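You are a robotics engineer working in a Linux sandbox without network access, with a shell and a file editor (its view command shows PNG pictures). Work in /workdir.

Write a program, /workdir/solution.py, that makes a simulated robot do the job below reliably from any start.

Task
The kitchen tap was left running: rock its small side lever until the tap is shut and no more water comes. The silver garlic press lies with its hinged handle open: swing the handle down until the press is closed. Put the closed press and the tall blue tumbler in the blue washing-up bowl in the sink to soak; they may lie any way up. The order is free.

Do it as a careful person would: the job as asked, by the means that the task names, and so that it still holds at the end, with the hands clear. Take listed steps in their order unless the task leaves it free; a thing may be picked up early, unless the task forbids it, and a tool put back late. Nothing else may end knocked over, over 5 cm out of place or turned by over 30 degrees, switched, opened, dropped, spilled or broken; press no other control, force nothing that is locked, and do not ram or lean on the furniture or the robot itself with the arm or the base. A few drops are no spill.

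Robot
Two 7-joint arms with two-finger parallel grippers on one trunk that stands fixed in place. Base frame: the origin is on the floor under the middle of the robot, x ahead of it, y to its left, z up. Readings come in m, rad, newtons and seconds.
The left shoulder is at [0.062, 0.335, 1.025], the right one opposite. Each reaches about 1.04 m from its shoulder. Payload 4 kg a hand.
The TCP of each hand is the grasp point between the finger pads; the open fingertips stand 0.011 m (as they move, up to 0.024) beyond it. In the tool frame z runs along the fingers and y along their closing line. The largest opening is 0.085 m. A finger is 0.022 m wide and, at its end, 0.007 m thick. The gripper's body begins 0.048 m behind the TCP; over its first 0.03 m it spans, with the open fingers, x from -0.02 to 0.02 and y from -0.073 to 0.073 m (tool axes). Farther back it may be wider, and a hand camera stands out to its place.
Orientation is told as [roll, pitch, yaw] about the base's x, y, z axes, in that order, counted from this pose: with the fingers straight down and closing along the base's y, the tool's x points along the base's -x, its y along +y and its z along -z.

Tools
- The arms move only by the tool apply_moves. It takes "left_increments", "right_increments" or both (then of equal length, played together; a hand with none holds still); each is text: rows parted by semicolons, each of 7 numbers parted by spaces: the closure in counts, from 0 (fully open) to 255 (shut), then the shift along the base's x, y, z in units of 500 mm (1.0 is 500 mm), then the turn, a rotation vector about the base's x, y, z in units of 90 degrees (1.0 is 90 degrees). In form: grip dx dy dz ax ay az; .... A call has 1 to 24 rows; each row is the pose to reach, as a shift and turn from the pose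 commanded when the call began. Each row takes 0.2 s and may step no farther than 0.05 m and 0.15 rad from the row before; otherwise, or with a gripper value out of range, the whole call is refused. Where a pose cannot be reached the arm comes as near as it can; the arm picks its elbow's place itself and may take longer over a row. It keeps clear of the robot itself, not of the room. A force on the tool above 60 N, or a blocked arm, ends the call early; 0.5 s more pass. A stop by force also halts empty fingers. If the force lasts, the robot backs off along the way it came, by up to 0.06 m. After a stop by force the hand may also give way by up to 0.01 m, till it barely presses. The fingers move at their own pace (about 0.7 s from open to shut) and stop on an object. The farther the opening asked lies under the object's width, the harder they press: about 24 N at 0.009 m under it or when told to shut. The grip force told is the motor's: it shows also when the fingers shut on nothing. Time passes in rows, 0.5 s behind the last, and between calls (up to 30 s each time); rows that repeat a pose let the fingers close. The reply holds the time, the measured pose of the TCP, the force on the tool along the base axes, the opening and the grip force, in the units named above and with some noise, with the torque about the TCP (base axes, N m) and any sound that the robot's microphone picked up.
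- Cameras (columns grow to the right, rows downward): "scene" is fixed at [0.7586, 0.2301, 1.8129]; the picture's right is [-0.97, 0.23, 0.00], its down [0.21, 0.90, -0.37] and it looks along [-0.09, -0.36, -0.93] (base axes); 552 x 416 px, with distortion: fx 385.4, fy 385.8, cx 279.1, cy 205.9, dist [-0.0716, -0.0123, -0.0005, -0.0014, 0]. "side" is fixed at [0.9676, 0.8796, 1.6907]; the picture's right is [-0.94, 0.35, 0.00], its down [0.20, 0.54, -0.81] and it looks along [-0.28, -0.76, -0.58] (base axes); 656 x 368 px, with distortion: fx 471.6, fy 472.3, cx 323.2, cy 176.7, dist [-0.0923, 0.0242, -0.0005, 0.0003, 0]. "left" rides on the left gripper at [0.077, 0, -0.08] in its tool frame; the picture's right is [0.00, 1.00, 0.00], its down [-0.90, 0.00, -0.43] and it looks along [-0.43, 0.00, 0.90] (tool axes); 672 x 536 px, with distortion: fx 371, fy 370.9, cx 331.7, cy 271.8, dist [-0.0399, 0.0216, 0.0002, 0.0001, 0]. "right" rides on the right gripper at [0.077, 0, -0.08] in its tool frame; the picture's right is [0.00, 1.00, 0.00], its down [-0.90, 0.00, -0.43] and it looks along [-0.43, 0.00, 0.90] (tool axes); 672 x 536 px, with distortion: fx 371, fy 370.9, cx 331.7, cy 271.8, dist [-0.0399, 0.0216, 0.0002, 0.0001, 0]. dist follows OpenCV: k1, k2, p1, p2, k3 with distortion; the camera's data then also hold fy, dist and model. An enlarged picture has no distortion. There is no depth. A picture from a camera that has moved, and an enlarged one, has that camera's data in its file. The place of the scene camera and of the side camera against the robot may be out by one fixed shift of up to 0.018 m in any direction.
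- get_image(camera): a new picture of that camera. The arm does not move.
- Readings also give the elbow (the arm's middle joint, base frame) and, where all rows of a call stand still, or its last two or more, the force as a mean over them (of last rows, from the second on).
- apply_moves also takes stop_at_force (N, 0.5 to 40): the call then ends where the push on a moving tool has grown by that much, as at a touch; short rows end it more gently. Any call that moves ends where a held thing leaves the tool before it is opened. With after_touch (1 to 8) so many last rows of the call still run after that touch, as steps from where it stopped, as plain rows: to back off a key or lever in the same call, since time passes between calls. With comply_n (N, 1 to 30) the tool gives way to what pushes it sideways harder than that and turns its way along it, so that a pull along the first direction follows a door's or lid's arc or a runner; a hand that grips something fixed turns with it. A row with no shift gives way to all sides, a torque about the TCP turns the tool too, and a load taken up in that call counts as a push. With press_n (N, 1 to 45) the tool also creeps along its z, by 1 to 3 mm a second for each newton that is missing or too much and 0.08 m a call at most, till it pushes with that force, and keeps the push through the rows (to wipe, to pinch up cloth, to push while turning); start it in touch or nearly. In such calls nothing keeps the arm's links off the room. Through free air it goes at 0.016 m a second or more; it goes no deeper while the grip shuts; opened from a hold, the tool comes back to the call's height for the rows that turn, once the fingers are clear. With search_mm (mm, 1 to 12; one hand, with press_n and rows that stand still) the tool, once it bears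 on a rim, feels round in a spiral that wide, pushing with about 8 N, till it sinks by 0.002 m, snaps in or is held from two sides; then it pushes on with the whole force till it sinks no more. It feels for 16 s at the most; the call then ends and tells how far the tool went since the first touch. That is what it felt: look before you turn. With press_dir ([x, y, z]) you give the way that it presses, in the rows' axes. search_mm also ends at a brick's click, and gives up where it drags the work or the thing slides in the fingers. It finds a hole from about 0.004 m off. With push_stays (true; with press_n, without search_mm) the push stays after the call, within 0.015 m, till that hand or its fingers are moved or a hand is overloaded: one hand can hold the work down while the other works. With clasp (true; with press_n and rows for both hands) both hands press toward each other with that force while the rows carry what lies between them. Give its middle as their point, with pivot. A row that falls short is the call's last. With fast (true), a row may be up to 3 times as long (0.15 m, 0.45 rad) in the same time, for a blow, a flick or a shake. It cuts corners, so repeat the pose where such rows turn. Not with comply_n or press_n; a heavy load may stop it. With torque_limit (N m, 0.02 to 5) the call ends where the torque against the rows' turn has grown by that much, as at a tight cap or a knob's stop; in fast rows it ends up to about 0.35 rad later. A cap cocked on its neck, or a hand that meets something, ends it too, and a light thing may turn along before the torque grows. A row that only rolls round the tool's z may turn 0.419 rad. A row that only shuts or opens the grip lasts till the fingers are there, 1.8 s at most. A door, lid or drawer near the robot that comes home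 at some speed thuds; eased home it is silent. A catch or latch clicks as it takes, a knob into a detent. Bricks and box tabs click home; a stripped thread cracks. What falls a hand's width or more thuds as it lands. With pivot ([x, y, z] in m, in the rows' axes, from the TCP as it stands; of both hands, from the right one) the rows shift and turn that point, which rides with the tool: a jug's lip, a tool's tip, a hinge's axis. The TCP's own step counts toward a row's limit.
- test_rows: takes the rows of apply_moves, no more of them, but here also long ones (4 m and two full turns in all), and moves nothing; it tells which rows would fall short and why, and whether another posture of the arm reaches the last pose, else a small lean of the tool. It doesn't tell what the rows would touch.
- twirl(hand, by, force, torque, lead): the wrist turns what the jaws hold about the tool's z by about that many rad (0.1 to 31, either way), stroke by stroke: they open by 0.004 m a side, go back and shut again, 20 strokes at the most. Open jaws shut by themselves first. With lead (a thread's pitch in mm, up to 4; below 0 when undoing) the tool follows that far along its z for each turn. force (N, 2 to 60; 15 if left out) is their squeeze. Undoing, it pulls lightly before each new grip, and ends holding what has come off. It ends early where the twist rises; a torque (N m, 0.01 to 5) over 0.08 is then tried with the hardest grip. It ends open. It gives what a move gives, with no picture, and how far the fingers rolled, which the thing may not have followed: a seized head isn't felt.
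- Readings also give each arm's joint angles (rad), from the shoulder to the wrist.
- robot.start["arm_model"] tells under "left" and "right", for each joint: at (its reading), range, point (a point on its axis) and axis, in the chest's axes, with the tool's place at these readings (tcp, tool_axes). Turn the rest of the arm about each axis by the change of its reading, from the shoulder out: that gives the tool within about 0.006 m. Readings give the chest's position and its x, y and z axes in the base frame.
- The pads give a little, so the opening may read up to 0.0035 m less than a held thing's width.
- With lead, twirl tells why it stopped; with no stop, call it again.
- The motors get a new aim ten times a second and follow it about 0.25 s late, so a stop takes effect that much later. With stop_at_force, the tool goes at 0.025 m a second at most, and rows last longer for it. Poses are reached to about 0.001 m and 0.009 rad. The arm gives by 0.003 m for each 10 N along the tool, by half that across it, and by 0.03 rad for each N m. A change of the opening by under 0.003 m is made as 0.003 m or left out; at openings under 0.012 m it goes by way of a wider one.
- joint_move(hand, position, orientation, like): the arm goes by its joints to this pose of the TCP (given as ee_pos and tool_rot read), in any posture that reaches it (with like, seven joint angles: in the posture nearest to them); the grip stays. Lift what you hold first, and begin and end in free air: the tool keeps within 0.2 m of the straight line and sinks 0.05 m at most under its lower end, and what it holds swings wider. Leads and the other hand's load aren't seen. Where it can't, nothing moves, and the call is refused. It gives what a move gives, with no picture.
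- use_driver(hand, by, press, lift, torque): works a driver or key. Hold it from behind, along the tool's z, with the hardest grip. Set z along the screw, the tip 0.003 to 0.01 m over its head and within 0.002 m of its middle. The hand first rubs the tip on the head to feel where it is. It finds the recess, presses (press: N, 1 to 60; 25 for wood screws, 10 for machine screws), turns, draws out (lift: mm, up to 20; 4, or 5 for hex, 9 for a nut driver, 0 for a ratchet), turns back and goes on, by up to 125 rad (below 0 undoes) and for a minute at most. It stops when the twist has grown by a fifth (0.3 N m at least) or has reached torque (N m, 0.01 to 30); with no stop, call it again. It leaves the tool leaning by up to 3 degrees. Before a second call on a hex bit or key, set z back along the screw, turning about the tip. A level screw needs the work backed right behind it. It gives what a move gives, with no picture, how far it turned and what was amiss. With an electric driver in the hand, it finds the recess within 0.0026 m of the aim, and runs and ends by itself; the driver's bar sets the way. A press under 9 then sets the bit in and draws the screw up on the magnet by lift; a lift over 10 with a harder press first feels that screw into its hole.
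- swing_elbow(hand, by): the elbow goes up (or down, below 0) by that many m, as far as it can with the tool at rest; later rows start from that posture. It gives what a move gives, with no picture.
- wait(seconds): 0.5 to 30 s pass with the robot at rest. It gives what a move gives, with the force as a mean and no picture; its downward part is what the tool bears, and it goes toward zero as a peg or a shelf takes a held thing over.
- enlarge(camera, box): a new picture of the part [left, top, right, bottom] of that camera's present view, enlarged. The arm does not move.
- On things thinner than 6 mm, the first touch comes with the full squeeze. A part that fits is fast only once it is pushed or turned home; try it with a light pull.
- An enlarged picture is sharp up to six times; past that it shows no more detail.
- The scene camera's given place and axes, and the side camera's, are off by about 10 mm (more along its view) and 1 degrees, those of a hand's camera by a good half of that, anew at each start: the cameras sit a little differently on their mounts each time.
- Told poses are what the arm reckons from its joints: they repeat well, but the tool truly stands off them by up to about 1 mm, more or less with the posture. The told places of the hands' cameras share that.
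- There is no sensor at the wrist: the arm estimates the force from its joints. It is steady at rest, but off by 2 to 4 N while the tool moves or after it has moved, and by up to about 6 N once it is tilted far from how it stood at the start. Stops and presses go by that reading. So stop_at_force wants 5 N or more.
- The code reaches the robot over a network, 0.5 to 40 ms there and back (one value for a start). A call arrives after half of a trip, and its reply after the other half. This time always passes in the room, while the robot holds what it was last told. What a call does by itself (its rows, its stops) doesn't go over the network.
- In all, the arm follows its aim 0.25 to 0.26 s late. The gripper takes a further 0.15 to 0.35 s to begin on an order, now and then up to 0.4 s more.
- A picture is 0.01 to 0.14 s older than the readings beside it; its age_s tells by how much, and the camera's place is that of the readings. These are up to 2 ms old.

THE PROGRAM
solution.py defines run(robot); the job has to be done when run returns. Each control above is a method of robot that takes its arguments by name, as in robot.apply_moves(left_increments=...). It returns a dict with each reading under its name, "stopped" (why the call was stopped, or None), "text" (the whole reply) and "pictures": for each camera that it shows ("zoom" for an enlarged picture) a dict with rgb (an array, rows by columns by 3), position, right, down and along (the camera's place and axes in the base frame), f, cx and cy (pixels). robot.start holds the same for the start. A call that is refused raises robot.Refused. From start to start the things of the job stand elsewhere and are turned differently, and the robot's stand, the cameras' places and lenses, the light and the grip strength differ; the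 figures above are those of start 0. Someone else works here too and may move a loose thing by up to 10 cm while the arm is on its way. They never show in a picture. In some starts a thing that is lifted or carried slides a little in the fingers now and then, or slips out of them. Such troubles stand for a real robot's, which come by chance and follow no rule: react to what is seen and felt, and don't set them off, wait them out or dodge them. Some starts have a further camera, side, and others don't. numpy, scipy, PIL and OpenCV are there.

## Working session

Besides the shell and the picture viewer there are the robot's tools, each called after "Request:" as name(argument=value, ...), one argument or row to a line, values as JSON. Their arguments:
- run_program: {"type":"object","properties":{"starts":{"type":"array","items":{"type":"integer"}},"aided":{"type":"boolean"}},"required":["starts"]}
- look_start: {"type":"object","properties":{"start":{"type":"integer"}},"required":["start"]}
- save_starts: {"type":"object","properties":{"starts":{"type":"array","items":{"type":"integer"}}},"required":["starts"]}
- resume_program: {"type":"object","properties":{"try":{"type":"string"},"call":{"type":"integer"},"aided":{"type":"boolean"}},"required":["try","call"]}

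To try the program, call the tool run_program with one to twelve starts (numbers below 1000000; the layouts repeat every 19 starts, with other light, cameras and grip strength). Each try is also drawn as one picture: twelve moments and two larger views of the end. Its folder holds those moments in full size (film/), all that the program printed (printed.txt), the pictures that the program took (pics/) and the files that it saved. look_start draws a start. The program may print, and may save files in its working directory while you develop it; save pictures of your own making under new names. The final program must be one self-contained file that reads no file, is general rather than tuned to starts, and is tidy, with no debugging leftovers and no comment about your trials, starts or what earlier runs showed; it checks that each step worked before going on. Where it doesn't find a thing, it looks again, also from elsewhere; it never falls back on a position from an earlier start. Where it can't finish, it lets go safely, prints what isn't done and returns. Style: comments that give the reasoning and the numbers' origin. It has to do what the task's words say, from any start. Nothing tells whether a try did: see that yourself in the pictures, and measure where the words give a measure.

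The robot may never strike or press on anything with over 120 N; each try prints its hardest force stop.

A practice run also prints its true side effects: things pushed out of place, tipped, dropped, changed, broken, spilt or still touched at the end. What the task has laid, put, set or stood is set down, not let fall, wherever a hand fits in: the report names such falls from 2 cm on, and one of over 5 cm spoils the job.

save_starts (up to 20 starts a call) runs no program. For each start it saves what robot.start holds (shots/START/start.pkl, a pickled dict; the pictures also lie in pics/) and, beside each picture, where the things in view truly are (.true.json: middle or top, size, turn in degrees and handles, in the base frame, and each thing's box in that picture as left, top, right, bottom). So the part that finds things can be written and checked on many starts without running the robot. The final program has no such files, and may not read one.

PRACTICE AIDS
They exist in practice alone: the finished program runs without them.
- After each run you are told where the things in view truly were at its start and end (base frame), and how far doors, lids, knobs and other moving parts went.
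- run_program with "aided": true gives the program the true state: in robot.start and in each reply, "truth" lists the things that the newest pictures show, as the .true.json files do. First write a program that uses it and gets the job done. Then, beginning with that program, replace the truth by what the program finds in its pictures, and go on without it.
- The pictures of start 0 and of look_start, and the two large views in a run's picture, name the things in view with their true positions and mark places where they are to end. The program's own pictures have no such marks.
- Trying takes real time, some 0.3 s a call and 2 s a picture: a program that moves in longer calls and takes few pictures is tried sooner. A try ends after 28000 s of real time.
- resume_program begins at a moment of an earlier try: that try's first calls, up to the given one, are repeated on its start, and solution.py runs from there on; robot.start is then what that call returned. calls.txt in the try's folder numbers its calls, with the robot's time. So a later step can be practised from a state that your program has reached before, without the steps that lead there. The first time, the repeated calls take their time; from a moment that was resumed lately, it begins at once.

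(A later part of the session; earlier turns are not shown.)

View /tmp/m51b.png

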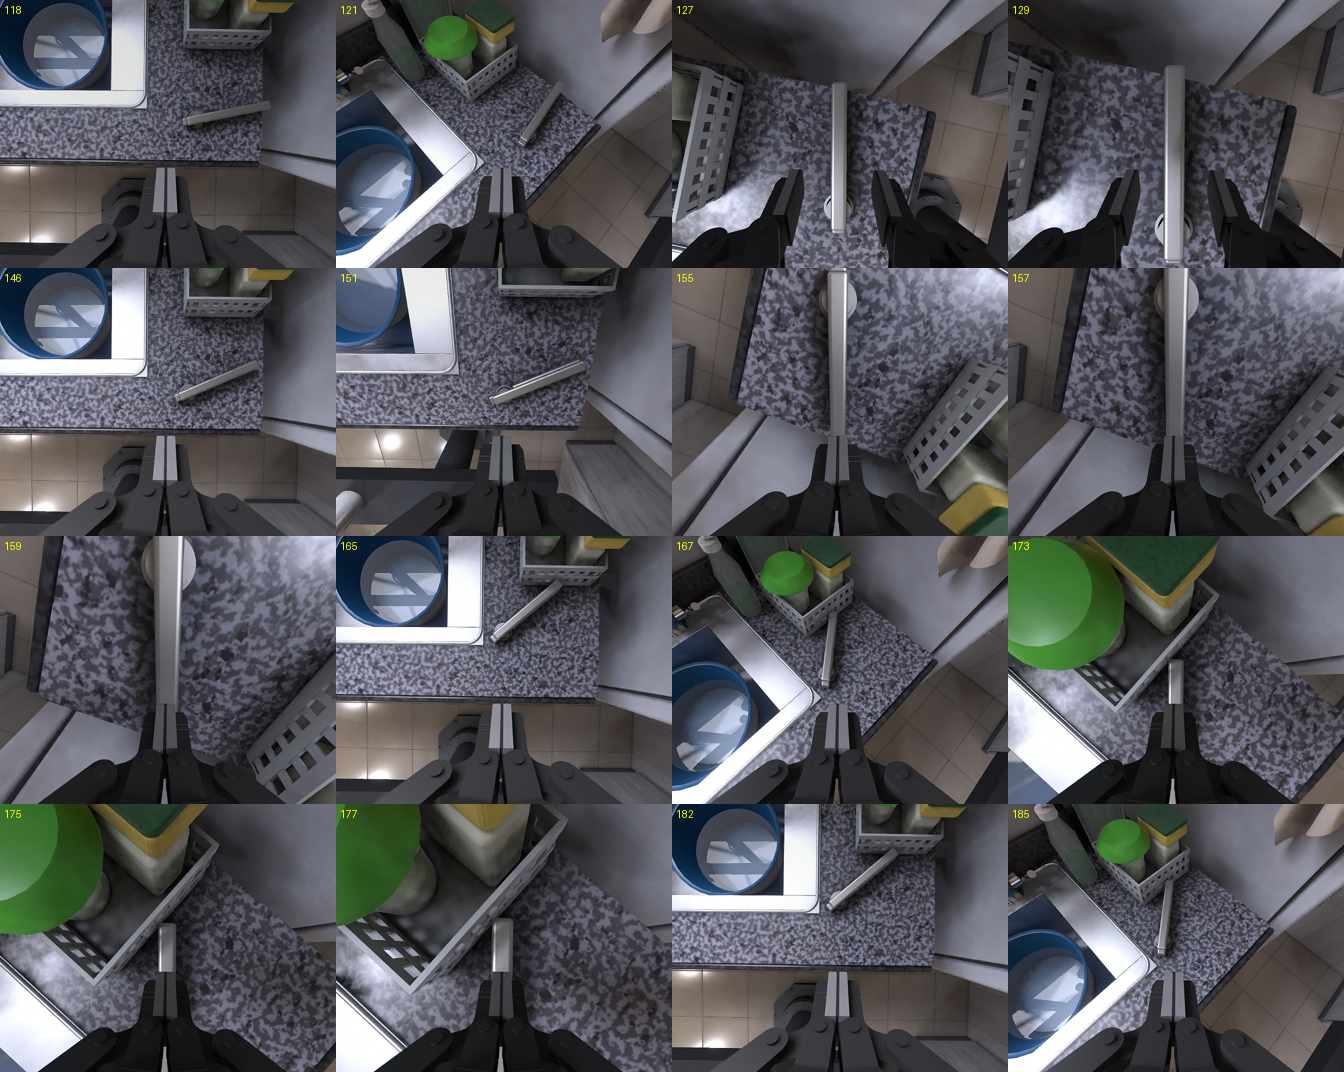

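View /tmp/m56.png

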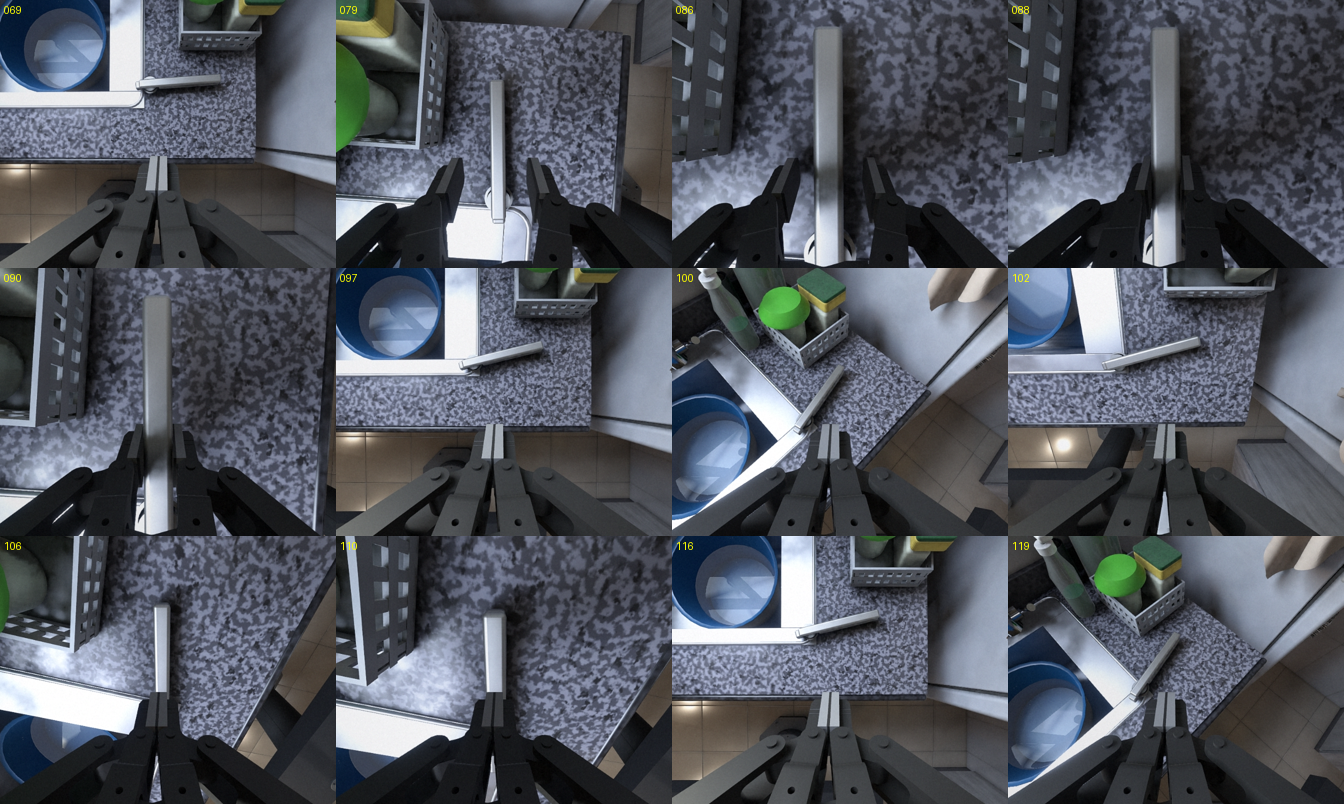

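```bash
cd /workdir; cat > solution.py <<'E'
def run(robot):
    s = robot.start
    print("t", s.get("t"), "tcp", s.get("right_ee_pos"), "force", s.get("right_force"), "stopped", s.get("stopped"))
    for cam in ("scene", "side", "right"):
        r = robot.get_image(camera=cam)
        for t in r.get("truth", []):
            if "press" in str(t.get("name", "")):
                print(cam, t)
E
echo ok
```

```text
ok
```

Request:
resume_program(
  try="025_start51",
  call=128,
  aided=true,
)

```text
start 51: the program ran to its end; ended at 378 s after 3 calls; force stops 0; side effects: none; picture: runs/026_start51/film.png
truly, at the start (base frame, m): kitchen tap middle [0.948, -0.101, 0.965], turned to 14.0 degrees (shut 0.0, open 40.0); garlic press handle middle [0.57, -0.284, 0.988], turned to 59.9 degrees (shut 0.0, open 115.0); garlic press middle [0.588, -0.334, 0.916], turned 20.0 degrees; washing-up bowl middle [0.785, 0.065, 0.798], turned 180.0 degrees; tall tumbler middle [0.511, 0.446, 1.003], turned 125.0 degrees; floral tea towel middle [0.585, -0.522, 1.213], its own corners [[0.584, -0.535, 1.485], [0.655, -0.552, 1.194], [0.596, -0.524, 0.989], [0.491, -0.556, 1.106]], 11% lying open; small pot holder middle [0.576, -0.544, 1.361], its own corners [[0.575, -0.545, 1.424], [0.522, -0.529, 1.361], [0.577, -0.541, 1.301], [0.631, -0.542, 1.363]], 34% lying open
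truly, at the end (base frame, m): kitchen tap middle [0.942, -0.101, 0.958], turned to -0.0 degrees (shut 0.0, open 40.0); garlic press handle middle [0.656, -0.252, 0.929], turned to -0.0 degrees (shut 0.0, open 115.0); garlic press middle [0.665, -0.262, 0.916], turned 41.0 degrees; washing-up bowl middle [0.785, 0.065, 0.798], turned 180.0 degrees; tall tumbler middle [0.511, 0.446, 1.003], turned 125.0 degrees; soap block middle [0.8, -0.367, 0.949], turned 180.0 degrees; sponge middle [0.798, -0.381, 1.008]; sponge basket middle [0.815, -0.325, 0.938], turned 180.0 degrees; dish paste tub middle [0.825, -0.293, 0.965], turned 180.0 degrees; floral tea towel middle [0.585, -0.522, 1.213], its own corners [[0.584, -0.535, 1.485], [0.655, -0.552, 1.194], [0.596, -0.524, 0.989], [0.491, -0.556, 1.106]], 11% lying open; hand soap bottle middle [0.895, -0.203, 0.99], turned -90.0 degrees; hand soap bottle pump middle [0.881, -0.203, 1.103], slid to -0.0 (shut 0.0, open 0.014); dish soap bottle middle [0.968, -0.328, 1.077], turned -90.0 degrees; brush pot middle [0.998, -0.238, 0.958], turned 180.0 degrees; dish brush middle [0.998, -0.238, 1.04], turned 180.0 degrees; mug middle [0.717, 0.48, 0.952], turned 140.0 degrees
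truly, parts that move: kitchen tap turns from 0 (shut) to 40 (open) degrees: 14 at the start, -0 to 14 on the way, -0 at the end; garlic press handle turns from 0 (shut) to 115 (open) degrees: 59.9 at the start, -0 to 59.9 on the way, -0 at the end; hand soap bottle pump slides from 0 (shut) to 14 (open) mm: -0 at the start, -0 to -0 on the way, -0 at the end; dish soap bottle pump slides from 0 (shut) to 14 (open) mm: -0 at the start, -0 to -0 on the way, -0 at the end
t 378.1 tcp [0.6059, -0.3544, 0.9487] force [-0.4, -0.9, 0.8] stopped None
scene {'name': 'garlic press handle', 'centre': [0.656, -0.252, 0.929], 'handles': [[0.698, -0.3, 0.932]], 'moves': 'turns', 'axis': [-0.76, -0.65, 0.0], 'pivot': [0.61, -0.198, 0.924], 'now': -0.0, 'shut_open': [0.0, 115.0]}
scene {'name': 'garlic press', 'centre': [0.665, -0.262, 0.916], 'size': [0.036, 0.178, 0.025], 'yaw': 41.0, 'tilt': 0, 'foot_top_z': [0.903, 0.928]}
side {'name': 'garlic press handle', 'centre': [0.656, -0.252, 0.929], 'handles': [[0.698, -0.3, 0.932]], 'moves': 'turns', 'axis': [-0.76, -0.65, 0.0], 'pivot': [0.61, -0.198, 0.924], 'now': -0.0, 'shut_open': [0.0, 115.0]}
side {'name': 'garlic press', 'centre': [0.665, -0.262, 0.916], 'size': [0.036, 0.178, 0.025], 'yaw': 41.0, 'tilt': 0, 'foot_top_z': [0.903, 0.928]}
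right {'name': 'garlic press handle', 'centre': [0.656, -0.252, 0.929], 'handles': [[0.698, -0.3, 0.932]], 'moves': 'turns', 'axis': [-0.76, -0.65, 0.0], 'pivot': [0.61, -0.198, 0.924], 'now': -0.0, 'shut_open': [0.0, 115.0]}
right {'name': 'garlic press', 'centre': [0.665, -0.262, 0.916], 'size': [0.036, 0.178, 0.025], 'yaw': 41.0, 'tilt': 0, 'foot_top_z': [0.903, 0.928]}
```

Request:
resume_program(
  try="025_start51",
  call=127,
  aided=true,
)

```text
start 51: the program ran to its end; ended at 373 s after 3 calls; force stops 0; side effects: garlic press was let fall 4 cm into its place; picture: runs/027_start51/film.png
truly, at the start (base frame, m): kitchen tap middle [0.948, -0.101, 0.965], turned to 14.0 degrees (shut 0.0, open 40.0); garlic press handle middle [0.57, -0.284, 0.988], turned to 59.9 degrees (shut 0.0, open 115.0); garlic press middle [0.588, -0.334, 0.916], turned 20.0 degrees; washing-up bowl middle [0.785, 0.065, 0.798], turned 180.0 degrees; tall tumbler middle [0.511, 0.446, 1.003], turned 125.0 degrees; floral tea towel middle [0.585, -0.522, 1.213], its own corners [[0.584, -0.535, 1.485], [0.655, -0.552, 1.194], [0.596, -0.524, 0.989], [0.491, -0.556, 1.106]], 11% lying open; small pot holder middle [0.576, -0.544, 1.361], its own corners [[0.575, -0.545, 1.424], [0.522, -0.529, 1.361], [0.577, -0.541, 1.301], [0.631, -0.542, 1.363]], 34% lying open
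truly, at the end (base frame, m): kitchen tap middle [0.942, -0.101, 0.958], turned to -0.0 degrees (shut 0.0, open 40.0); garlic press handle middle [0.585, -0.303, 0.929], turned to -0.0 degrees (shut 0.0, open 115.0); garlic press middle [0.59, -0.315, 0.916], turned 24.0 degrees; washing-up bowl middle [0.785, 0.065, 0.798], turned 180.0 degrees; tall tumbler middle [0.511, 0.446, 1.003], turned 125.0 degrees; sponge middle [0.798, -0.382, 1.008]; soap block middle [0.8, -0.367, 0.949], turned 180.0 degrees; sponge basket middle [0.815, -0.325, 0.938], turned 180.0 degrees; dish paste tub middle [0.825, -0.293, 0.965], turned 180.0 degrees; floral tea towel middle [0.585, -0.522, 1.213], its own corners [[0.584, -0.535, 1.485], [0.655, -0.552, 1.194], [0.596, -0.524, 0.989], [0.491, -0.556, 1.106]], 11% lying open; hand soap bottle middle [0.895, -0.203, 0.99], turned -90.0 degrees; hand soap bottle pump middle [0.881, -0.203, 1.103], slid to -0.0 (shut 0.0, open 0.014); dish soap bottle middle [0.968, -0.328, 1.077], turned -90.0 degrees; brush pot middle [0.998, -0.238, 0.958], turned 180.0 degrees; dish brush middle [0.998, -0.238, 1.04], turned 180.0 degrees; mug middle [0.717, 0.48, 0.952], turned 140.0 degrees
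truly, parts that move: kitchen tap turns from 0 (shut) to 40 (open) degrees: 14 at the start, -0 to 14 on the way, -0 at the end; garlic press handle turns from 0 (shut) to 115 (open) degrees: 59.9 at the start, -0 to 59.9 on the way, -0 at the end; hand soap bottle pump slides from 0 (shut) to 14 (open) mm: -0 at the start, -0 to -0 on the way, -0 at the end; dish soap bottle pump slides from 0 (shut) to 14 (open) mm: -0 at the start, -0 to -0 on the way, -0 at the end
t 372.7 tcp [0.6009, -0.3429, 0.9862] force [-1.0, 0.0, 2.8] stopped None
scene {'name': 'garlic press handle', 'centre': [0.585, -0.303, 0.929], 'handles': [[0.61, -0.361, 0.932]], 'moves': 'turns', 'axis': [-0.92, -0.4, 0.0], 'pivot': [0.556, -0.238, 0.924], 'now': -0.0, 'shut_open': [0.0, 115.0]}
scene {'name': 'garlic press', 'centre': [0.59, -0.315, 0.916], 'size': [0.036, 0.178, 0.025], 'yaw': 24.0, 'tilt': 0, 'foot_top_z': [0.903, 0.928]}
side {'name': 'garlic press handle', 'centre': [0.585, -0.303, 0.929], 'handles': [[0.61, -0.361, 0.932]], 'moves': 'turns', 'axis': [-0.92, -0.4, 0.0], 'pivot': [0.556, -0.238, 0.924], 'now': -0.0, 'shut_open': [0.0, 115.0]}
side {'name': 'garlic press', 'centre': [0.59, -0.315, 0.916], 'size': [0.036, 0.178, 0.025], 'yaw': 24.0, 'tilt': 0, 'foot_top_z': [0.903, 0.928]}
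right {'name': 'garlic press handle', 'centre': [0.585, -0.303, 0.929], 'handles': [[0.61, -0.361, 0.932]], 'moves': 'turns', 'axis': [-0.92, -0.4, 0.0], 'pivot': [0.556, -0.238, 0.924], 'now': -0.0, 'shut_open': [0.0, 115.0]}
right {'name': 'garlic press', 'centre': [0.59, -0.315, 0.916], 'size': [0.036, 0.178, 0.025], 'yaw': 24.0, 'tilt': 0, 'foot_top_z': [0.903, 0.928]}
```

```bash
cd /workdir; cat > solution.py <<'E'
def run(robot):
    def show(r):
        p = robot.get_image(camera="scene")
        t = [t for t in p.get("truth", []) if t.get("name") == "garlic press"]
        print(r.get("t"), r.get("right_ee_pos"), r.get("right_force"), r.get("stopped"), t and (t[0]["centre"], t[0]["yaw"]))
    show(robot.start)
    n = 10
    d = [0.005 / n / 0.5, -0.0115 / n / 0.5, -0.0375 / n / 0.5]
    for i in range(n):
        r = robot.apply_moves(right_increments="255 %f %f %f 0 0 0" % tuple(d), stop_at_force=10)
        show(r)
        if r.get("stopped"):
            break
E
echo ok
```

```text
ok
```

Request:
resume_program(
  try="025_start51",
  call=127,
  aided=true,
)

```text
start 51: the program ran to its end; ended at 380 s after 21 calls; force stops 0; side effects: none; picture: runs/028_start51/film.png
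truly, at the start (base frame, m): kitchen tap middle [0.948, -0.101, 0.965], turned to 14.0 degrees (shut 0.0, open 40.0); garlic press handle middle [0.57, -0.284, 0.988], turned to 59.9 degrees (shut 0.0, open 115.0); garlic press middle [0.588, -0.334, 0.916], turned 20.0 degrees; washing-up bowl middle [0.785, 0.065, 0.798], turned 180.0 degrees; tall tumbler middle [0.511, 0.446, 1.003], turned 125.0 degrees; floral tea towel middle [0.585, -0.522, 1.213], its own corners [[0.584, -0.535, 1.485], [0.655, -0.552, 1.194], [0.596, -0.524, 0.989], [0.491, -0.556, 1.106]], 11% lying open; small pot holder middle [0.576, -0.544, 1.361], its own corners [[0.575, -0.545, 1.424], [0.522, -0.529, 1.361], [0.577, -0.541, 1.301], [0.631, -0.542, 1.363]], 34% lying open
truly, at the end (base frame, m): kitchen tap middle [0.942, -0.101, 0.958], turned to -0.0 degrees (shut 0.0, open 40.0); garlic press handle middle [0.656, -0.252, 0.929], turned to -0.0 degrees (shut 0.0, open 115.0); garlic press middle [0.665, -0.262, 0.916], turned 41.0 degrees; washing-up bowl middle [0.785, 0.065, 0.798], turned 180.0 degrees; tall tumbler middle [0.511, 0.446, 1.003], turned 125.0 degrees; soap block middle [0.8, -0.367, 0.949], turned 180.0 degrees; sponge middle [0.798, -0.381, 1.008]; sponge basket middle [0.815, -0.325, 0.938], turned 180.0 degrees; dish paste tub middle [0.825, -0.293, 0.965], turned 180.0 degrees; floral tea towel middle [0.585, -0.522, 1.213], its own corners [[0.584, -0.535, 1.485], [0.655, -0.552, 1.194], [0.596, -0.524, 0.989], [0.491, -0.556, 1.106]], 11% lying open; hand soap bottle middle [0.895, -0.203, 0.99], turned -90.0 degrees; hand soap bottle pump middle [0.881, -0.203, 1.103], slid to -0.0 (shut 0.0, open 0.014); dish soap bottle middle [0.968, -0.328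, 1.077], turned -90.0 degrees; brush pot middle [0.998, -0.238, 0.958], turned 180.0 degrees; dish brush middle [0.998, -0.238, 1.04], turned 180.0 degrees; mug middle [0.717, 0.48, 0.952], turned 140.0 degrees
truly, parts that move: kitchen tap turns from 0 (shut) to 40 (open) degrees: 14 at the start, -0 to 14 on the way, -0 at the end; garlic press handle turns from 0 (shut) to 115 (open) degrees: 59.9 at the start, -0 to 59.9 on the way, -0 at the end; hand soap bottle pump slides from 0 (shut) to 14 (open) mm: -0 at the start, -0 to -0 on the way, -0 at the end
372.7 [0.6008, -0.343, 0.9863] [-1.0, 0.0, 2.8] None ([0.59, -0.315, 0.916], 24.0)
373.5 [0.6019, -0.3443, 0.9824] [-0.8, -1.0, 2.0] None ([0.626, -0.298, 0.916], 40.0)
374.2 [0.6019, -0.3455, 0.9786] [0.1, -1.0, 1.7] None ([0.665, -0.262, 0.916], 41.0)
374.9 [0.6026, -0.3456, 0.9742] [0.4, -1.4, 0.4] None ([0.665, -0.262, 0.916], 41.0)
375.7 [0.6027, -0.347, 0.9709] [-0.6, -2.3, 0.4] None ([0.665, -0.262, 0.916], 41.0)
376.4 [0.6039, -0.3482, 0.9666] [-1.5, -0.6, -0.2] None ([0.665, -0.262, 0.916], 41.0)
377.1 [0.6038, -0.3498, 0.9628] [-1.3, -0.9, 0.6] None ([0.665, -0.262, 0.916], 41.0)
377.9 [0.6048, -0.3506, 0.9597] [-1.0, 0.2, 1.7] None ([0.665, -0.262, 0.916], 41.0)
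378.6 [0.6051, -0.3518, 0.9556] [0.0, 0.7, 1.8] None ([0.665, -0.262, 0.916], 41.0)
379.3 [0.6048, -0.3529, 0.952] [0.4, -0.1, 1.2] None ([0.665, -0.262, 0.916], 41.0)
380.1 [0.6059, -0.3541, 0.9481] [-0.6, -1.3, 2.2] None ([0.665, -0.262, 0.916], 41.0)
```

```bash
cd /workdir; cp final_v1.py solution.py; md5sum solution.py; grep -c "DEV" solution.py; grep -nE "open\(|pickle|truth|np\.load|imread|imwrite" solution.py
```

```text
eeffc52363c77ef25a108eedb00c034e  solution.py
0
1212:    def is_open(self):
1606:            is_open = thing is self.press and thing.is_open()
```

Request:
run_program(
  starts=[1996,1997,1998,1999,2000,2001,2002,2003,2004,2005,2006,2007],
)

```text
start 1996: the program ran to its end; ended at 379 s after 164 calls; force stops 0; side effects: none; picture: runs/029_start1996/film.png
truly, at the start (base frame, m): kitchen tap middle [0.948, -0.301, 0.965], turned to 14.0 degrees (shut 0.0, open 40.0); garlic press handle middle [0.511, -0.301, 0.988], turned to 59.9 degrees (shut 0.0, open 115.0); garlic press middle [0.523, -0.25, 0.916], turned 166.0 degrees; washing-up bowl middle [0.785, -0.135, 0.798], turned 180.0 degrees; tall tumbler middle [0.546, 0.214, 1.003], turned 35.0 degrees
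truly, at the end (base frame, m): kitchen tap middle [0.942, -0.301, 0.958], turned to -0.0 degrees (shut 0.0, open 40.0); garlic press handle middle [0.764, -0.131, 0.764], turned to -0.0 degrees (shut 0.0, open 115.0); garlic press middle [0.777, -0.127, 0.751], turned 106.0 degrees; washing-up bowl middle [0.785, -0.135, 0.798], turned 180.0 degrees; tall tumbler middle [0.77, -0.132, 0.802], turned 161.0 degrees; floral tea towel middle [0.585, -0.721, 1.213], its own corners [[0.584, -0.735, 1.485], [0.655, -0.752, 1.194], [0.596, -0.724, 0.989], [0.491, -0.756, 1.106]], 11% lying open; mug middle [0.717, 0.281, 0.952], turned 140.0 degrees
truly, parts that move: kitchen tap turns from 0 (shut) to 40 (open) degrees: 14 at the start, -0 to 14 on the way, -0 at the end; garlic press handle turns from 0 (shut) to 115 (open) degrees: 59.9 at the start, -0 to 59.9 on the way, -0 at the end; hand soap bottle pump slides from 0 (shut) to 14 (open) mm: -0 at the start, -0 to -0 on the way, -0 at the end; dish soap bottle pump slides from 0 (shut) to 14 (open) mm: -0 at the start, -0 to -0 on the way, -0 at the end

start 1997: the program ran to its end; ended at 403 s after 179 calls; force stops 0; side effects: none; picture: runs/029_start1997/film.png
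truly, at the start (base frame, m): kitchen tap middle [0.948, -0.201, 0.965], turned to 14.0 degrees (shut 0.0, open 40.0); garlic press handle middle [0.551, -0.496, 0.988], turned to 59.9 degrees (shut 0.0, open 115.0); garlic press middle [0.586, -0.457, 0.916], turned 138.0 degrees; washing-up bowl middle [0.785, -0.035, 0.798], turned 180.0 degrees; tall tumbler middle [0.526, 0.313, 1.003], turned -28.0 degrees
truly, at the end (base frame, m): kitchen tap middle [0.942, -0.201, 0.958], turned to -0.0 degrees (shut 0.0, open 40.0); garlic press handle middle [0.784, -0.023, 0.764], turned to -0.0 degrees (shut 0.0, open 115.0); garlic press middle [0.772, -0.029, 0.751], turned -67.0 degrees; washing-up bowl middle [0.785, -0.035, 0.798], turned 180.0 degrees; tall tumbler middle [0.782, -0.03, 0.801], turned 179.0 degrees; floral tea towel middle [0.585, -0.622, 1.213], its own corners [[0.584, -0.635, 1.485], [0.655, -0.652, 1.194], [0.596, -0.624, 0.989], [0.491, -0.656, 1.106]], 11% lying open; mug middle [0.717, 0.38, 0.952], turned 140.0 degrees
truly, parts that move: kitchen tap turns from 0 (shut) to 40 (open) degrees: 14 at the start, -0 to 14 on the way, -0 at the end; garlic press handle turns from 0 (shut) to 115 (open) degrees: 59.9 at the start, -0 to 59.9 on the way, -0 at the end; hand soap bottle pump slides from 0 (shut) to 14 (open) mm: -0 at the start, -0 to -0 on the way, -0 at the end; dish soap bottle pump slides from 0 (shut) to 14 (open) mm: -0 at the start, -0 to -0 on the way, -0 at the end

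start 1998: the program ran to its end; ended at 410 s after 165 calls; force stops 0; side effects: none; picture: runs/029_start1998/film.png
truly, at the start (base frame, m): kitchen tap middle [0.948, -0.151, 0.965], turned to 14.0 degrees (shut 0.0, open 40.0); garlic press handle middle [0.509, -0.284, 0.988], turned to 59.9 degrees (shut 0.0, open 115.0); garlic press middle [0.521, -0.232, 0.916], turned 168.0 degrees; washing-up bowl middle [0.785, 0.015, 0.798], turned -180.0 degrees; tall tumbler middle [0.539, 0.53, 1.003], turned 50.0 degrees; floral tea towel middle [0.585, -0.571, 1.213], its own corners [[0.584, -0.585, 1.485], [0.655, -0.602, 1.194], [0.596, -0.574, 0.989], [0.491, -0.606, 1.106]], 11% lying open
truly, at the end (base frame, m): kitchen tap middle [0.942, -0.151, 0.958], turned to -0.0 degrees (shut 0.0, open 40.0); garlic press handle middle [0.77, 0.009, 0.764], turned to -0.0 degrees (shut 0.0, open 115.0); garlic press middle [0.782, 0.014, 0.751], turned 115.0 degrees; washing-up bowl middle [0.785, 0.015, 0.798], turned -180.0 degrees; tall tumbler middle [0.777, 0.013, 0.802], turned 171.0 degrees; floral tea towel middle [0.585, -0.571, 1.213], its own corners [[0.584, -0.585, 1.485], [0.655, -0.602, 1.194], [0.596, -0.574, 0.989], [0.491, -0.606, 1.106]], 11% lying open; small pot holder middle [0.576, -0.593, 1.361], its own corners [[0.575, -0.595, 1.424], [0.522, -0.579, 1.361], [0.577, -0.591, 1.301], [0.632, -0.592, 1.363]], 34% lying open; mug middle [0.717, 0.431, 0.952], turned 140.0 degrees; sponge middle [0.798, -0.431, 1.008]
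truly, parts that move: kitchen tap turns from 0 (shut) to 40 (open) degrees: 14 at the start, -0 to 14 on the way, -0 at the end; garlic press handle turns from 0 (shut) to 115 (open) degrees: 59.9 at the start, -0 to 59.9 on the way, -0 at the end; hand soap bottle pump slides from 0 (shut) to 14 (open) mm: -0 at the start, -0 to -0 on the way, -0 at the end; dish soap bottle pump slides from 0 (shut) to 14 (open) mm: -0 at the start, -0 to -0 on the way, -0 at the end

start 1999: the program ran to its end; ended at 40 s after 12 calls; force stops 0; side effects: none; picture: runs/029_start1999/film.png
truly, at the start (base frame, m): kitchen tap middle [0.948, -0.101, 0.965], turned to 14.0 degrees (shut 0.0, open 40.0); garlic press handle middle [0.502, -0.214, 0.988], turned to 59.9 degrees (shut 0.0, open 115.0); garlic press middle [0.52, -0.264, 0.916], turned 20.0 degrees; washing-up bowl middle [0.785, 0.065, 0.798], turned 180.0 degrees; tall tumbler middle [0.547, 0.134, 1.003], turned -108.0 degrees; floral tea towel middle [0.585, -0.522, 1.213], its own corners [[0.584, -0.535, 1.485], [0.655, -0.552, 1.194], [0.596, -0.524, 0.989], [0.491, -0.556, 1.106]], 11% lying open; small pot holder middle [0.576, -0.544, 1.361], its own corners [[0.575, -0.545, 1.424], [0.522, -0.529, 1.361], [0.577, -0.541, 1.301], [0.631, -0.542, 1.363]], 34% lying open
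truly, at the end (base frame, m): kitchen tap middle [0.948, -0.101, 0.965], turned to 14.0 degrees (shut 0.0, open 40.0); garlic press handle middle [0.502, -0.214, 0.988], turned to 59.9 degrees (shut 0.0, open 115.0); garlic press middle [0.52, -0.264, 0.916], turned 20.0 degrees; washing-up bowl middle [0.785, 0.065, 0.798], turned 180.0 degrees; tall tumbler middle [0.547, 0.134, 1.003], turned -108.0 degrees; floral tea towel middle [0.585, -0.522, 1.213], its own corners [[0.584, -0.535, 1.485], [0.655, -0.552, 1.194], [0.596, -0.524, 0.989], [0.491, -0.556, 1.106]], 11% lying open; small pot holder middle [0.576, -0.544, 1.361], its own corners [[0.575, -0.545, 1.424], [0.522, -0.529, 1.361], [0.577, -0.541, 1.301], [0.631, -0.542, 1.363]], 34% lying open; mug middle [0.717, 0.48, 0.952], turned 140.0 degrees; pot holder middle [0.769, -0.532, 1.402], its own corners [[0.769, -0.535, 1.487], [0.708, -0.506, 1.397], [0.772, -0.548, 1.323], [0.821, -0.493, 1.397]], 40% lying open; sponge middle [0.798, -0.382, 1.008]
truly, parts that move: kitchen tap turns from 0 (shut) to 40 (open) degrees: 14 at the start, 14 to 14 on the way, 14 at the end; garlic press handle turns from 0 (shut) to 115 (open) degrees: 59.9 at the start, 59.9 to 59.9 on the way, 59.9 at the end; hand soap bottle pump slides from 0 (shut) to 14 (open) mm: -0 at the start, -0 to -0 on the way, -0 at the end; dish soap bottle pump slides from 0 (shut) to 14 (open) mm: -0 at the start, -0 to -0 on the way, -0 at the end
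Not done: the whole job, because the right hand's camera could not be calibrated.

start 2000: the program ran to its end; ended at 415 s after 168 calls; force stops 0; side effects: none; picture: runs/029_start2000/film.png
truly, at the start (base frame, m): kitchen tap middle [0.948, -0.101, 0.965], turned to 14.0 degrees (shut 0.0, open 40.0); garlic press handle middle [0.642, -0.381, 0.988], turned to 59.9 degrees (shut 0.0, open 115.0); garlic press middle [0.589, -0.375, 0.916], turned -97.0 degrees; washing-up bowl middle [0.785, 0.065, 0.798], turned -180.0 degrees; tall tumbler middle [0.544, 0.228, 1.003], turned -164.0 degrees; floral tea towel middle [0.585, -0.521, 1.213], its own corners [[0.584, -0.535, 1.485], [0.655, -0.552, 1.194], [0.596, -0.524, 0.989], [0.491, -0.556, 1.106]], 11% lying open; small pot holder middle [0.576, -0.543, 1.361], its own corners [[0.575, -0.545, 1.424], [0.522, -0.529, 1.361], [0.577, -0.541, 1.301], [0.632, -0.542, 1.363]], 34% lying open
truly, at the end (base frame, m): kitchen tap middle [0.942, -0.101, 0.958], turned to -0.0 degrees (shut 0.0, open 40.0); garlic press handle middle [0.795, 0.073, 0.764], turned to -0.0 degrees (shut 0.0, open 115.0); garlic press middle [0.783, 0.067, 0.751], turned -61.0 degrees; washing-up bowl middle [0.785, 0.065, 0.798], turned -180.0 degrees; tall tumbler middle [0.766, 0.067, 0.803], turned -9.0 degrees; floral tea towel middle [0.585, -0.521, 1.213], its own corners [[0.584, -0.535, 1.485], [0.655, -0.552, 1.194], [0.596, -0.524, 0.989], [0.491, -0.556, 1.106]], 11% lying open; small pot holder middle [0.576, -0.543, 1.361], its own corners [[0.575, -0.545, 1.424], [0.522, -0.529, 1.361], [0.577, -0.541, 1.301], [0.632, -0.542, 1.363]], 34% lying open; mug middle [0.717,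 0.481, 0.952], turned 140.0 degrees; pot holder middle [0.769, -0.531, 1.402], its own corners [[0.77, -0.535, 1.487], [0.708, -0.506, 1.397], [0.772, -0.547, 1.323], [0.821, -0.492, 1.397]], 40% lying open; sponge middle [0.798, -0.381, 1.008]
truly, parts that move: kitchen tap turns from 0 (shut) to 40 (open) degrees: 14 at the start, -0 to 14 on the way, -0 at the end; garlic press handle turns from 0 (shut) to 115 (open) degrees: 59.9 at the start, -0 to 59.9 on the way, -0 at the end; hand soap bottle pump slides from 0 (shut) to 14 (open) mm: -0 at the start, -0 to -0 on the way, -0 at the end; dish soap bottle pump slides from 0 (shut) to 14 (open) mm: -0 at the start, -0 to -0 on the way, -0 at the end

start 2001: the program ran to its end; ended at 395 s after 165 calls; force stops 0; side effects: none; picture: runs/029_start2001/film.png
truly, at the start (base frame, m): kitchen tap middle [0.948, -0.201, 0.965], turned to 14.0 degrees (shut 0.0, open 40.0); garlic press handle middle [0.6, -0.471, 0.988], turned to 59.9 degrees (shut 0.0, open 115.0); garlic press middle [0.597, -0.418, 0.916], turned -176.0 degrees; washing-up bowl middle [0.785, -0.035, 0.798], turned 180.0 degrees; tall tumbler middle [0.516, 0.442, 1.003], turned 132.0 degrees; floral tea towel middle [0.585, -0.622, 1.213], its own corners [[0.584, -0.635, 1.485], [0.655, -0.652, 1.194], [0.596, -0.624, 0.989], [0.491, -0.656, 1.106]], 11% lying open
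truly, at the end (base frame, m): kitchen tap middle [0.942, -0.201, 0.958], turned to -0.0 degrees (shut 0.0, open 40.0); garlic press handle middle [0.801, -0.03, 0.764], turned to -0.0 degrees (shut 0.0, open 115.0); garlic press middle [0.789, -0.035, 0.751], turned -68.0 degrees; washing-up bowl middle [0.785, -0.035, 0.798], turned 180.0 degrees; tall tumbler middle [0.769, -0.018, 0.803], turned 134.0 degrees; floral tea towel middle [0.585, -0.622, 1.213], its own corners [[0.584, -0.635, 1.485], [0.655, -0.652, 1.194], [0.596, -0.624, 0.989], [0.491, -0.656, 1.106]], 11% lying open; small pot holder middle [0.576, -0.644, 1.361], its own corners [[0.575, -0.645, 1.424], [0.522, -0.629, 1.361], [0.577, -0.641, 1.301], [0.631, -0.642, 1.363]], 34% lying open; mug middle [0.717, 0.38, 0.952], turned 140.0 degrees
truly, parts that move: kitchen tap turns from 0 (shut) to 40 (open) degrees: 14 at the start, -0 to 14 on the way, -0 at the end; garlic press handle turns from 0 (shut) to 115 (open) degrees: 59.9 at the start, -0 to 59.9 on the way, -0 at the end; hand soap bottle pump slides from 0 (shut) to 14 (open) mm: -0 at the start, -0 to -0 on the way, -0 at the end; dish soap bottle pump slides from 0 (shut) to 14 (open) mm: -0 at the start, -0 to -0 on the way, -0 at the end

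start 2002: the program ran to its end; ended at 405 s after 163 calls; force stops 0; side effects: none; picture: runs/029_start2002/film.png
truly, at the start (base frame, m): kitchen tap middle [0.948, -0.201, 0.965], turned to 14.0 degrees (shut 0.0, open 40.0); garlic press handle middle [0.601, -0.328, 0.988], turned to 59.9 degrees (shut 0.0, open 115.0); garlic press middle [0.554, -0.352, 0.916], turned -63.0 degrees; washing-up bowl middle [0.785, -0.035, 0.798], turned 180.0 degrees; tall tumbler middle [0.518, 0.466, 1.003], turned -11.0 degrees; floral tea towel middle [0.585, -0.622, 1.213], its own corners [[0.584, -0.635, 1.485], [0.655, -0.652, 1.194], [0.596, -0.624, 0.989], [0.491, -0.656, 1.106]], 11% lying open
truly, at the end (base frame, m): kitchen tap middle [0.942, -0.201, 0.958], turned to -0.0 degrees (shut 0.0, open 40.0); garlic press handle middle [0.798, -0.029, 0.764], turned to -0.0 degrees (shut 0.0, open 115.0); garlic press middle [0.786, -0.034, 0.751], turned -68.0 degrees; washing-up bowl middle [0.785, -0.035, 0.798], turned 180.0 degrees; tall tumbler middle [0.784, -0.036, 0.801], turned 164.0 degrees; floral tea towel middle [0.585, -0.622, 1.213], its own corners [[0.584, -0.635, 1.485], [0.655, -0.652, 1.194], [0.596, -0.624, 0.989], [0.491, -0.656, 1.106]], 11% lying open; mug middle [0.717, 0.38, 0.952], turned 140.0 degrees
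truly, parts that move: kitchen tap turns from 0 (shut) to 40 (open) degrees: 14 at the start, -0 to 14 on the way, -0 at the end; garlic press handle turns from 0 (shut) to 115 (open) degrees: 59.9 at the start, -0 to 59.9 on the way, -0 at the end; hand soap bottle pump slides from 0 (shut) to 14 (open) mm: -0 at the start, -0 to -0 on the way, -0 at the end; dish soap bottle pump slides from 0 (shut) to 14 (open) mm: -0 at the start, -0 to -0 on the way, -0 at the end

start 2003: the program ran to its end; ended at 380 s after 152 calls; force stops 0; side effects: none; picture: runs/029_start2003/film.png
truly, at the start (base frame, m): kitchen tap middle [0.948, -0.101, 0.965], turned to 14.0 degrees (shut 0.0, open 40.0); garlic press handle middle [0.515, -0.291, 0.988], turned to 59.9 degrees (shut 0.0, open 115.0); garlic press middle [0.517, -0.238, 0.916], turned 178.0 degrees; washing-up bowl middle [0.785, 0.065, 0.798], turned 180.0 degrees; tall tumbler middle [0.561, 0.135, 1.003], turned -71.0 degrees; floral tea towel middle [0.585, -0.522, 1.213], its own corners [[0.584, -0.535, 1.485], [0.655, -0.552, 1.194], [0.596, -0.524, 0.989], [0.491, -0.556, 1.106]], 11% lying open
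truly, at the end (base frame, m): kitchen tap middle [0.942, -0.101, 0.958], turned to -0.0 degrees (shut 0.0, open 40.0); garlic press handle middle [0.773, 0.057, 0.764], turned to -0.0 degrees (shut 0.0, open 115.0); garlic press middle [0.785, 0.064, 0.751], turned 118.0 degrees; washing-up bowl middle [0.785, 0.065, 0.798], turned 180.0 degrees; tall tumbler middle [0.769, 0.067, 0.803], turned -5.0 degrees; floral tea towel middle [0.585, -0.522, 1.213], its own corners [[0.584, -0.535, 1.485], [0.655, -0.552, 1.194], [0.596, -0.524, 0.989], [0.491, -0.556, 1.106]], 11% lying open; small pot holder middle [0.576, -0.544, 1.361], its own corners [[0.575, -0.545, 1.424], [0.522, -0.529, 1.361], [0.577, -0.541, 1.301], [0.631, -0.542, 1.363]], 34% lying open; marker pen middle [0.427, -0.702, 1.239], turned -90.0 degrees; magnetic list board middle [0.43, -0.702, 1.21], turned -90.0 degrees; mug middle [0.717, 0.48, 0.952], turned 140.0 degrees; pot holder middle [0.769, -0.532, 1.402], its own corners [[0.769, -0.535, 1.487], [0.708, -0.506, 1.397], [0.772, -0.548, 1.323], [0.821, -0.493, 1.397]], 40% lying open; sponge middle [0.798, -0.382, 1.008]
truly, parts that move: kitchen tap turns from 0 (shut) to 40 (open) degrees: 14 at the start, -0 to 14 on the way, -0 at the end; garlic press handle turns from 0 (shut) to 115 (open) degrees: 59.9 at the start, -0 to 59.9 on the way, -0 at the end; hand soap bottle pump slides from 0 (shut) to 14 (open) mm: -0 at the start, -0 to -0 on the way, -0 at the end; dish soap bottle pump slides from 0 (shut) to 14 (open) mm: -0 at the start, -0 to -0 on the way, -0 at the end; sink cupboard door turns from 0 (shut) to 95 (open) degrees: 0 at the start, 0 to 0 on the way, 0 at the end

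start 2004: the program ran to its end; ended at 398 s after 164 calls; force stops 0; side effects: none; picture: runs/029_start2004/film.png
truly, at the start (base frame, m): kitchen tap middle [0.948, -0.101, 0.965], turned to 14.0 degrees (shut 0.0, open 40.0); garlic press handle middle [0.562, -0.311, 0.988], turned to 59.9 degrees (shut 0.0, open 115.0); garlic press middle [0.54, -0.264, 0.916], turned -156.0 degrees; washing-up bowl middle [0.785, 0.065, 0.798], turned 180.0 degrees; tall tumbler middle [0.547, 0.558, 1.003], turned 146.0 degrees; floral tea towel middle [0.585, -0.522, 1.213], its own corners [[0.584, -0.535, 1.485], [0.655, -0.552, 1.194], [0.596, -0.524, 0.989], [0.491, -0.556, 1.106]], 11% lying open; small pot holder middle [0.576, -0.544, 1.361], its own corners [[0.575, -0.545, 1.424], [0.522, -0.529, 1.361], [0.577, -0.541, 1.301], [0.631, -0.542, 1.363]], 34% lying open; sponge middle [0.798, -0.382, 1.008]
truly, at the end (base frame, m): kitchen tap middle [0.942, -0.101, 0.958], turned to -0.0 degrees (shut 0.0, open 40.0); garlic press handle middle [0.796, 0.068, 0.764], turned to -0.0 degrees (shut 0.0, open 115.0); garlic press middle [0.784, 0.062, 0.751], turned -62.0 degrees; washing-up bowl middle [0.785, 0.065, 0.798], turned 180.0 degrees; tall tumbler middle [0.766, 0.068, 0.803], turned 172.0 degrees; floral tea towel middle [0.585, -0.522, 1.213], its own corners [[0.584, -0.535, 1.485], [0.655, -0.552, 1.194], [0.596, -0.524, 0.989], [0.491, -0.556, 1.106]], 11% lying open; small pot holder middle [0.576, -0.544, 1.361], its own corners [[0.575, -0.545, 1.424], [0.522, -0.529, 1.361], [0.577, -0.541, 1.301], [0.631, -0.542, 1.363]], 34% lying open; mug middle [0.717, 0.48, 0.952], turned 140.0 degrees; sponge middle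 [0.798, -0.382, 1.008]
truly, parts that move: kitchen tap turns from 0 (shut) to 40 (open) degrees: 14 at the start, -0 to 14 on the way, -0 at the end; garlic press handle turns from 0 (shut) to 115 (open) degrees: 59.9 at the start, -0 to 59.9 on the way, -0 at the end; hand soap bottle pump slides from 0 (shut) to 14 (open) mm: -0 at the start, -0 to -0 on the way, -0 at the end; dish soap bottle pump slides from 0 (shut) to 14 (open) mm: -0 at the start, -0 to -0 on the way, -0 at the end

start 2005: the program ran to its end; ended at 368 s after 157 calls; force stops 0; side effects: none; picture: runs/029_start2005/film.png
truly, at the start (base frame, m): kitchen tap middle [0.948, -0.101, 0.965], turned to 14.0 degrees (shut 0.0, open 40.0); garlic press handle middle [0.517, -0.189, 0.988], turned to 59.9 degrees (shut 0.0, open 115.0); garlic press middle [0.532, -0.139, 0.916], turned 163.0 degrees; washing-up bowl middle [0.785, 0.065, 0.798], turned 180.0 degrees; tall tumbler middle [0.559, 0.394, 1.003], turned 85.0 degrees; floral tea towel middle [0.585, -0.522, 1.213], its own corners [[0.584, -0.535, 1.485], [0.655, -0.552, 1.194], [0.596, -0.524, 0.989], [0.491, -0.556, 1.106]], 11% lying open
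truly, at the end (base frame, m): kitchen tap middle [0.942, -0.101, 0.958], turned to -0.0 degrees (shut 0.0, open 40.0); garlic press handle middle [0.772, 0.055, 0.764], turned to -0.0 degrees (shut 0.0, open 115.0); garlic press middle [0.784, 0.062, 0.751], turned 119.0 degrees; washing-up bowl middle [0.785, 0.065, 0.798], turned 180.0 degrees; tall tumbler middle [0.791, 0.058, 0.803], turned -35.0 degrees; floral tea towel middle [0.585, -0.522, 1.213], its own corners [[0.584, -0.535, 1.485], [0.655, -0.552, 1.194], [0.596, -0.524, 0.989], [0.491, -0.556, 1.106]], 11% lying open; small pot holder middle [0.576, -0.544, 1.361], its own corners [[0.575, -0.545, 1.424], [0.522, -0.529, 1.361], [0.577, -0.541, 1.301], [0.631, -0.542, 1.363]], 34% lying open; mug middle [0.717, 0.48, 0.952], turned 140.0 degrees; pot holder middle [0.769, -0.532, 1.402], its own corners [[0.769, -0.535, 1.487], [0.708, -0.506, 1.397], [0.772, -0.548, 1.323], [0.821, -0.493, 1.397]], 40% lying open; sponge middle [0.798, -0.382, 1.008]
truly, parts that move: kitchen tap turns from 0 (shut) to 40 (open) degrees: 14 at the start, -0 to 14 on the way, -0 at the end; garlic press handle turns from 0 (shut) to 115 (open) degrees: 59.9 at the start, -0 to 59.9 on the way, -0 at the end; hand soap bottle pump slides from 0 (shut) to 14 (open) mm: -0 at the start, -0 to -0 on the way, -0 at the end; dish soap bottle pump slides from 0 (shut) to 14 (open) mm: -0 at the start, -0 to -0 on the way, -0 at the end

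start 2006: the program ran to its end; ended at 401 s after 166 calls; force stops 0; side effects: none; picture: runs/029_start2006/film.png
truly, at the start (base frame, m): kitchen tap middle [0.948, -0.101, 0.965], turned to 14.0 degrees (shut 0.0, open 40.0); garlic press handle middle [0.505, -0.273, 0.988], turned to 59.9 degrees (shut 0.0, open 115.0); garlic press middle [0.501, -0.326, 0.916], turned -4.0 degrees; washing-up bowl middle [0.785, 0.065, 0.798], turned 180.0 degrees; tall tumbler middle [0.564, 0.499, 1.003], turned 98.0 degrees; floral tea towel middle [0.585, -0.521, 1.213], its own corners [[0.584, -0.535, 1.485], [0.655, -0.552, 1.194], [0.596, -0.524, 0.989], [0.491, -0.556, 1.106]], 11% lying open
truly, at the end (base frame, m): kitchen tap middle [0.942, -0.101, 0.958], turned to -0.0 degrees (shut 0.0, open 40.0); garlic press handle middle [0.776, 0.058, 0.764], turned to -0.0 degrees (shut 0.0, open 115.0); garlic press middle [0.788, 0.065, 0.751], turned 118.0 degrees; washing-up bowl middle [0.785, 0.065, 0.798], turned -180.0 degrees; tall tumbler middle [0.791, 0.065, 0.803], turned 177.0 degrees; floral tea towel middle [0.585, -0.521, 1.213], its own corners [[0.584, -0.535, 1.485], [0.655, -0.552, 1.194], [0.596, -0.524, 0.989], [0.491, -0.556, 1.106]], 11% lying open; picture magnet middle [0.436, -0.635, 1.446], turned -90.0 degrees; marker pen middle [0.427, -0.702, 1.239], turned -90.0 degrees; magnetic list board middle [0.431, -0.702, 1.21], turned -90.0 degrees; mug middle [0.717, 0.481, 0.952], turned 140.0 degrees; pot holder middle [0.769, -0.531, 1.402], its own corners [[0.77, -0.535, 1.487], [0.708, -0.506, 1.397], [0.772, -0.547, 1.323], [0.821, -0.492, 1.397]], 40% lying open; souvenir magnet middle [0.435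, -0.728, 1.405], turned -90.0 degrees; sponge middle [0.798, -0.381, 1.008]
truly, parts that move: kitchen tap turns from 0 (shut) to 40 (open) degrees: 14 at the start, -0 to 14 on the way, -0 at the end; garlic press handle turns from 0 (shut) to 115 (open) degrees: 59.9 at the start, -0 to 59.9 on the way, -0 at the end; hand soap bottle pump slides from 0 (shut) to 14 (open) mm: -0 at the start, -0 to -0 on the way, -0 at the end; dish soap bottle pump slides from 0 (shut) to 14 (open) mm: -0 at the start, -0 to -0 on the way, -0 at the end; sink cupboard door turns from 0 (shut) to 95 (open) degrees: 0 at the start, 0 to 0 on the way, 0 at the end

start 2007: the program ran to its end; ended at 381 s after 160 calls; force stops 0; side effects: none; picture: runs/029_start2007/film.png
truly, at the start (base frame, m): kitchen tap middle [0.948, -0.151, 0.965], turned to 14.0 degrees (shut 0.0, open 40.0); garlic press handle middle [0.65, -0.352, 0.988], turned to 59.9 degrees (shut 0.0, open 115.0); garlic press middle [0.613, -0.389, 0.916], turned -45.0 degrees; washing-up bowl middle [0.785, 0.015, 0.798], turned 180.0 degrees; tall tumbler middle [0.559, 0.099, 1.003], turned -130.0 degrees; floral tea towel middle [0.585, -0.572, 1.213], its own corners [[0.584, -0.585, 1.485], [0.655, -0.602, 1.194], [0.596, -0.574, 0.989], [0.491, -0.606, 1.106]], 11% lying open; small pot holder middle [0.576, -0.594, 1.361], its own corners [[0.575, -0.595, 1.424], [0.522, -0.579, 1.361], [0.577, -0.591, 1.301], [0.631, -0.592, 1.363]], 34% lying open
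truly, at the end (base frame, m): kitchen tap middle [0.942, -0.151, 0.958], turned to -0.0 degrees (shut 0.0, open 40.0); garlic press handle middle [0.769, 0.005, 0.764], turned to -0.0 degrees (shut 0.0, open 115.0); garlic press middle [0.782, 0.01, 0.751], turned 115.0 degrees; washing-up bowl middle [0.785, 0.015, 0.798], turned 180.0 degrees; tall tumbler middle [0.76, 0.018, 0.805], turned -13.0 degrees; floral tea towel middle [0.585, -0.572, 1.213], its own corners [[0.584, -0.585, 1.485], [0.655, -0.602, 1.194], [0.596, -0.574, 0.989], [0.491, -0.606, 1.106]], 11% lying open; small pot holder middle [0.576, -0.594, 1.361], its own corners [[0.575, -0.595, 1.424], [0.522, -0.579, 1.361], [0.577, -0.591, 1.301], [0.631, -0.592, 1.363]], 34% lying open; mug middle [0.717, 0.43, 0.952], turned 140.0 degrees; sponge middle [0.798, -0.432, 1.008]
truly, parts that move: kitchen tap turns from 0 (shut) to 40 (open) degrees: 14 at the start, -0 to 14 on the way, -0 at the end; garlic press handle turns from 0 (shut) to 115 (open) degrees: 59.9 at the start, -0 to 59.9 on the way, -0 at the end; hand soap bottle pump slides from 0 (shut) to 14 (open) mm: -0 at the start, -0 to -0 on the way, -0 at the end; dish soap bottle pump slides from 0 (shut) to 14 (open) mm: -0 at the start, -0 to -0 on the way, -0 at the end
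```

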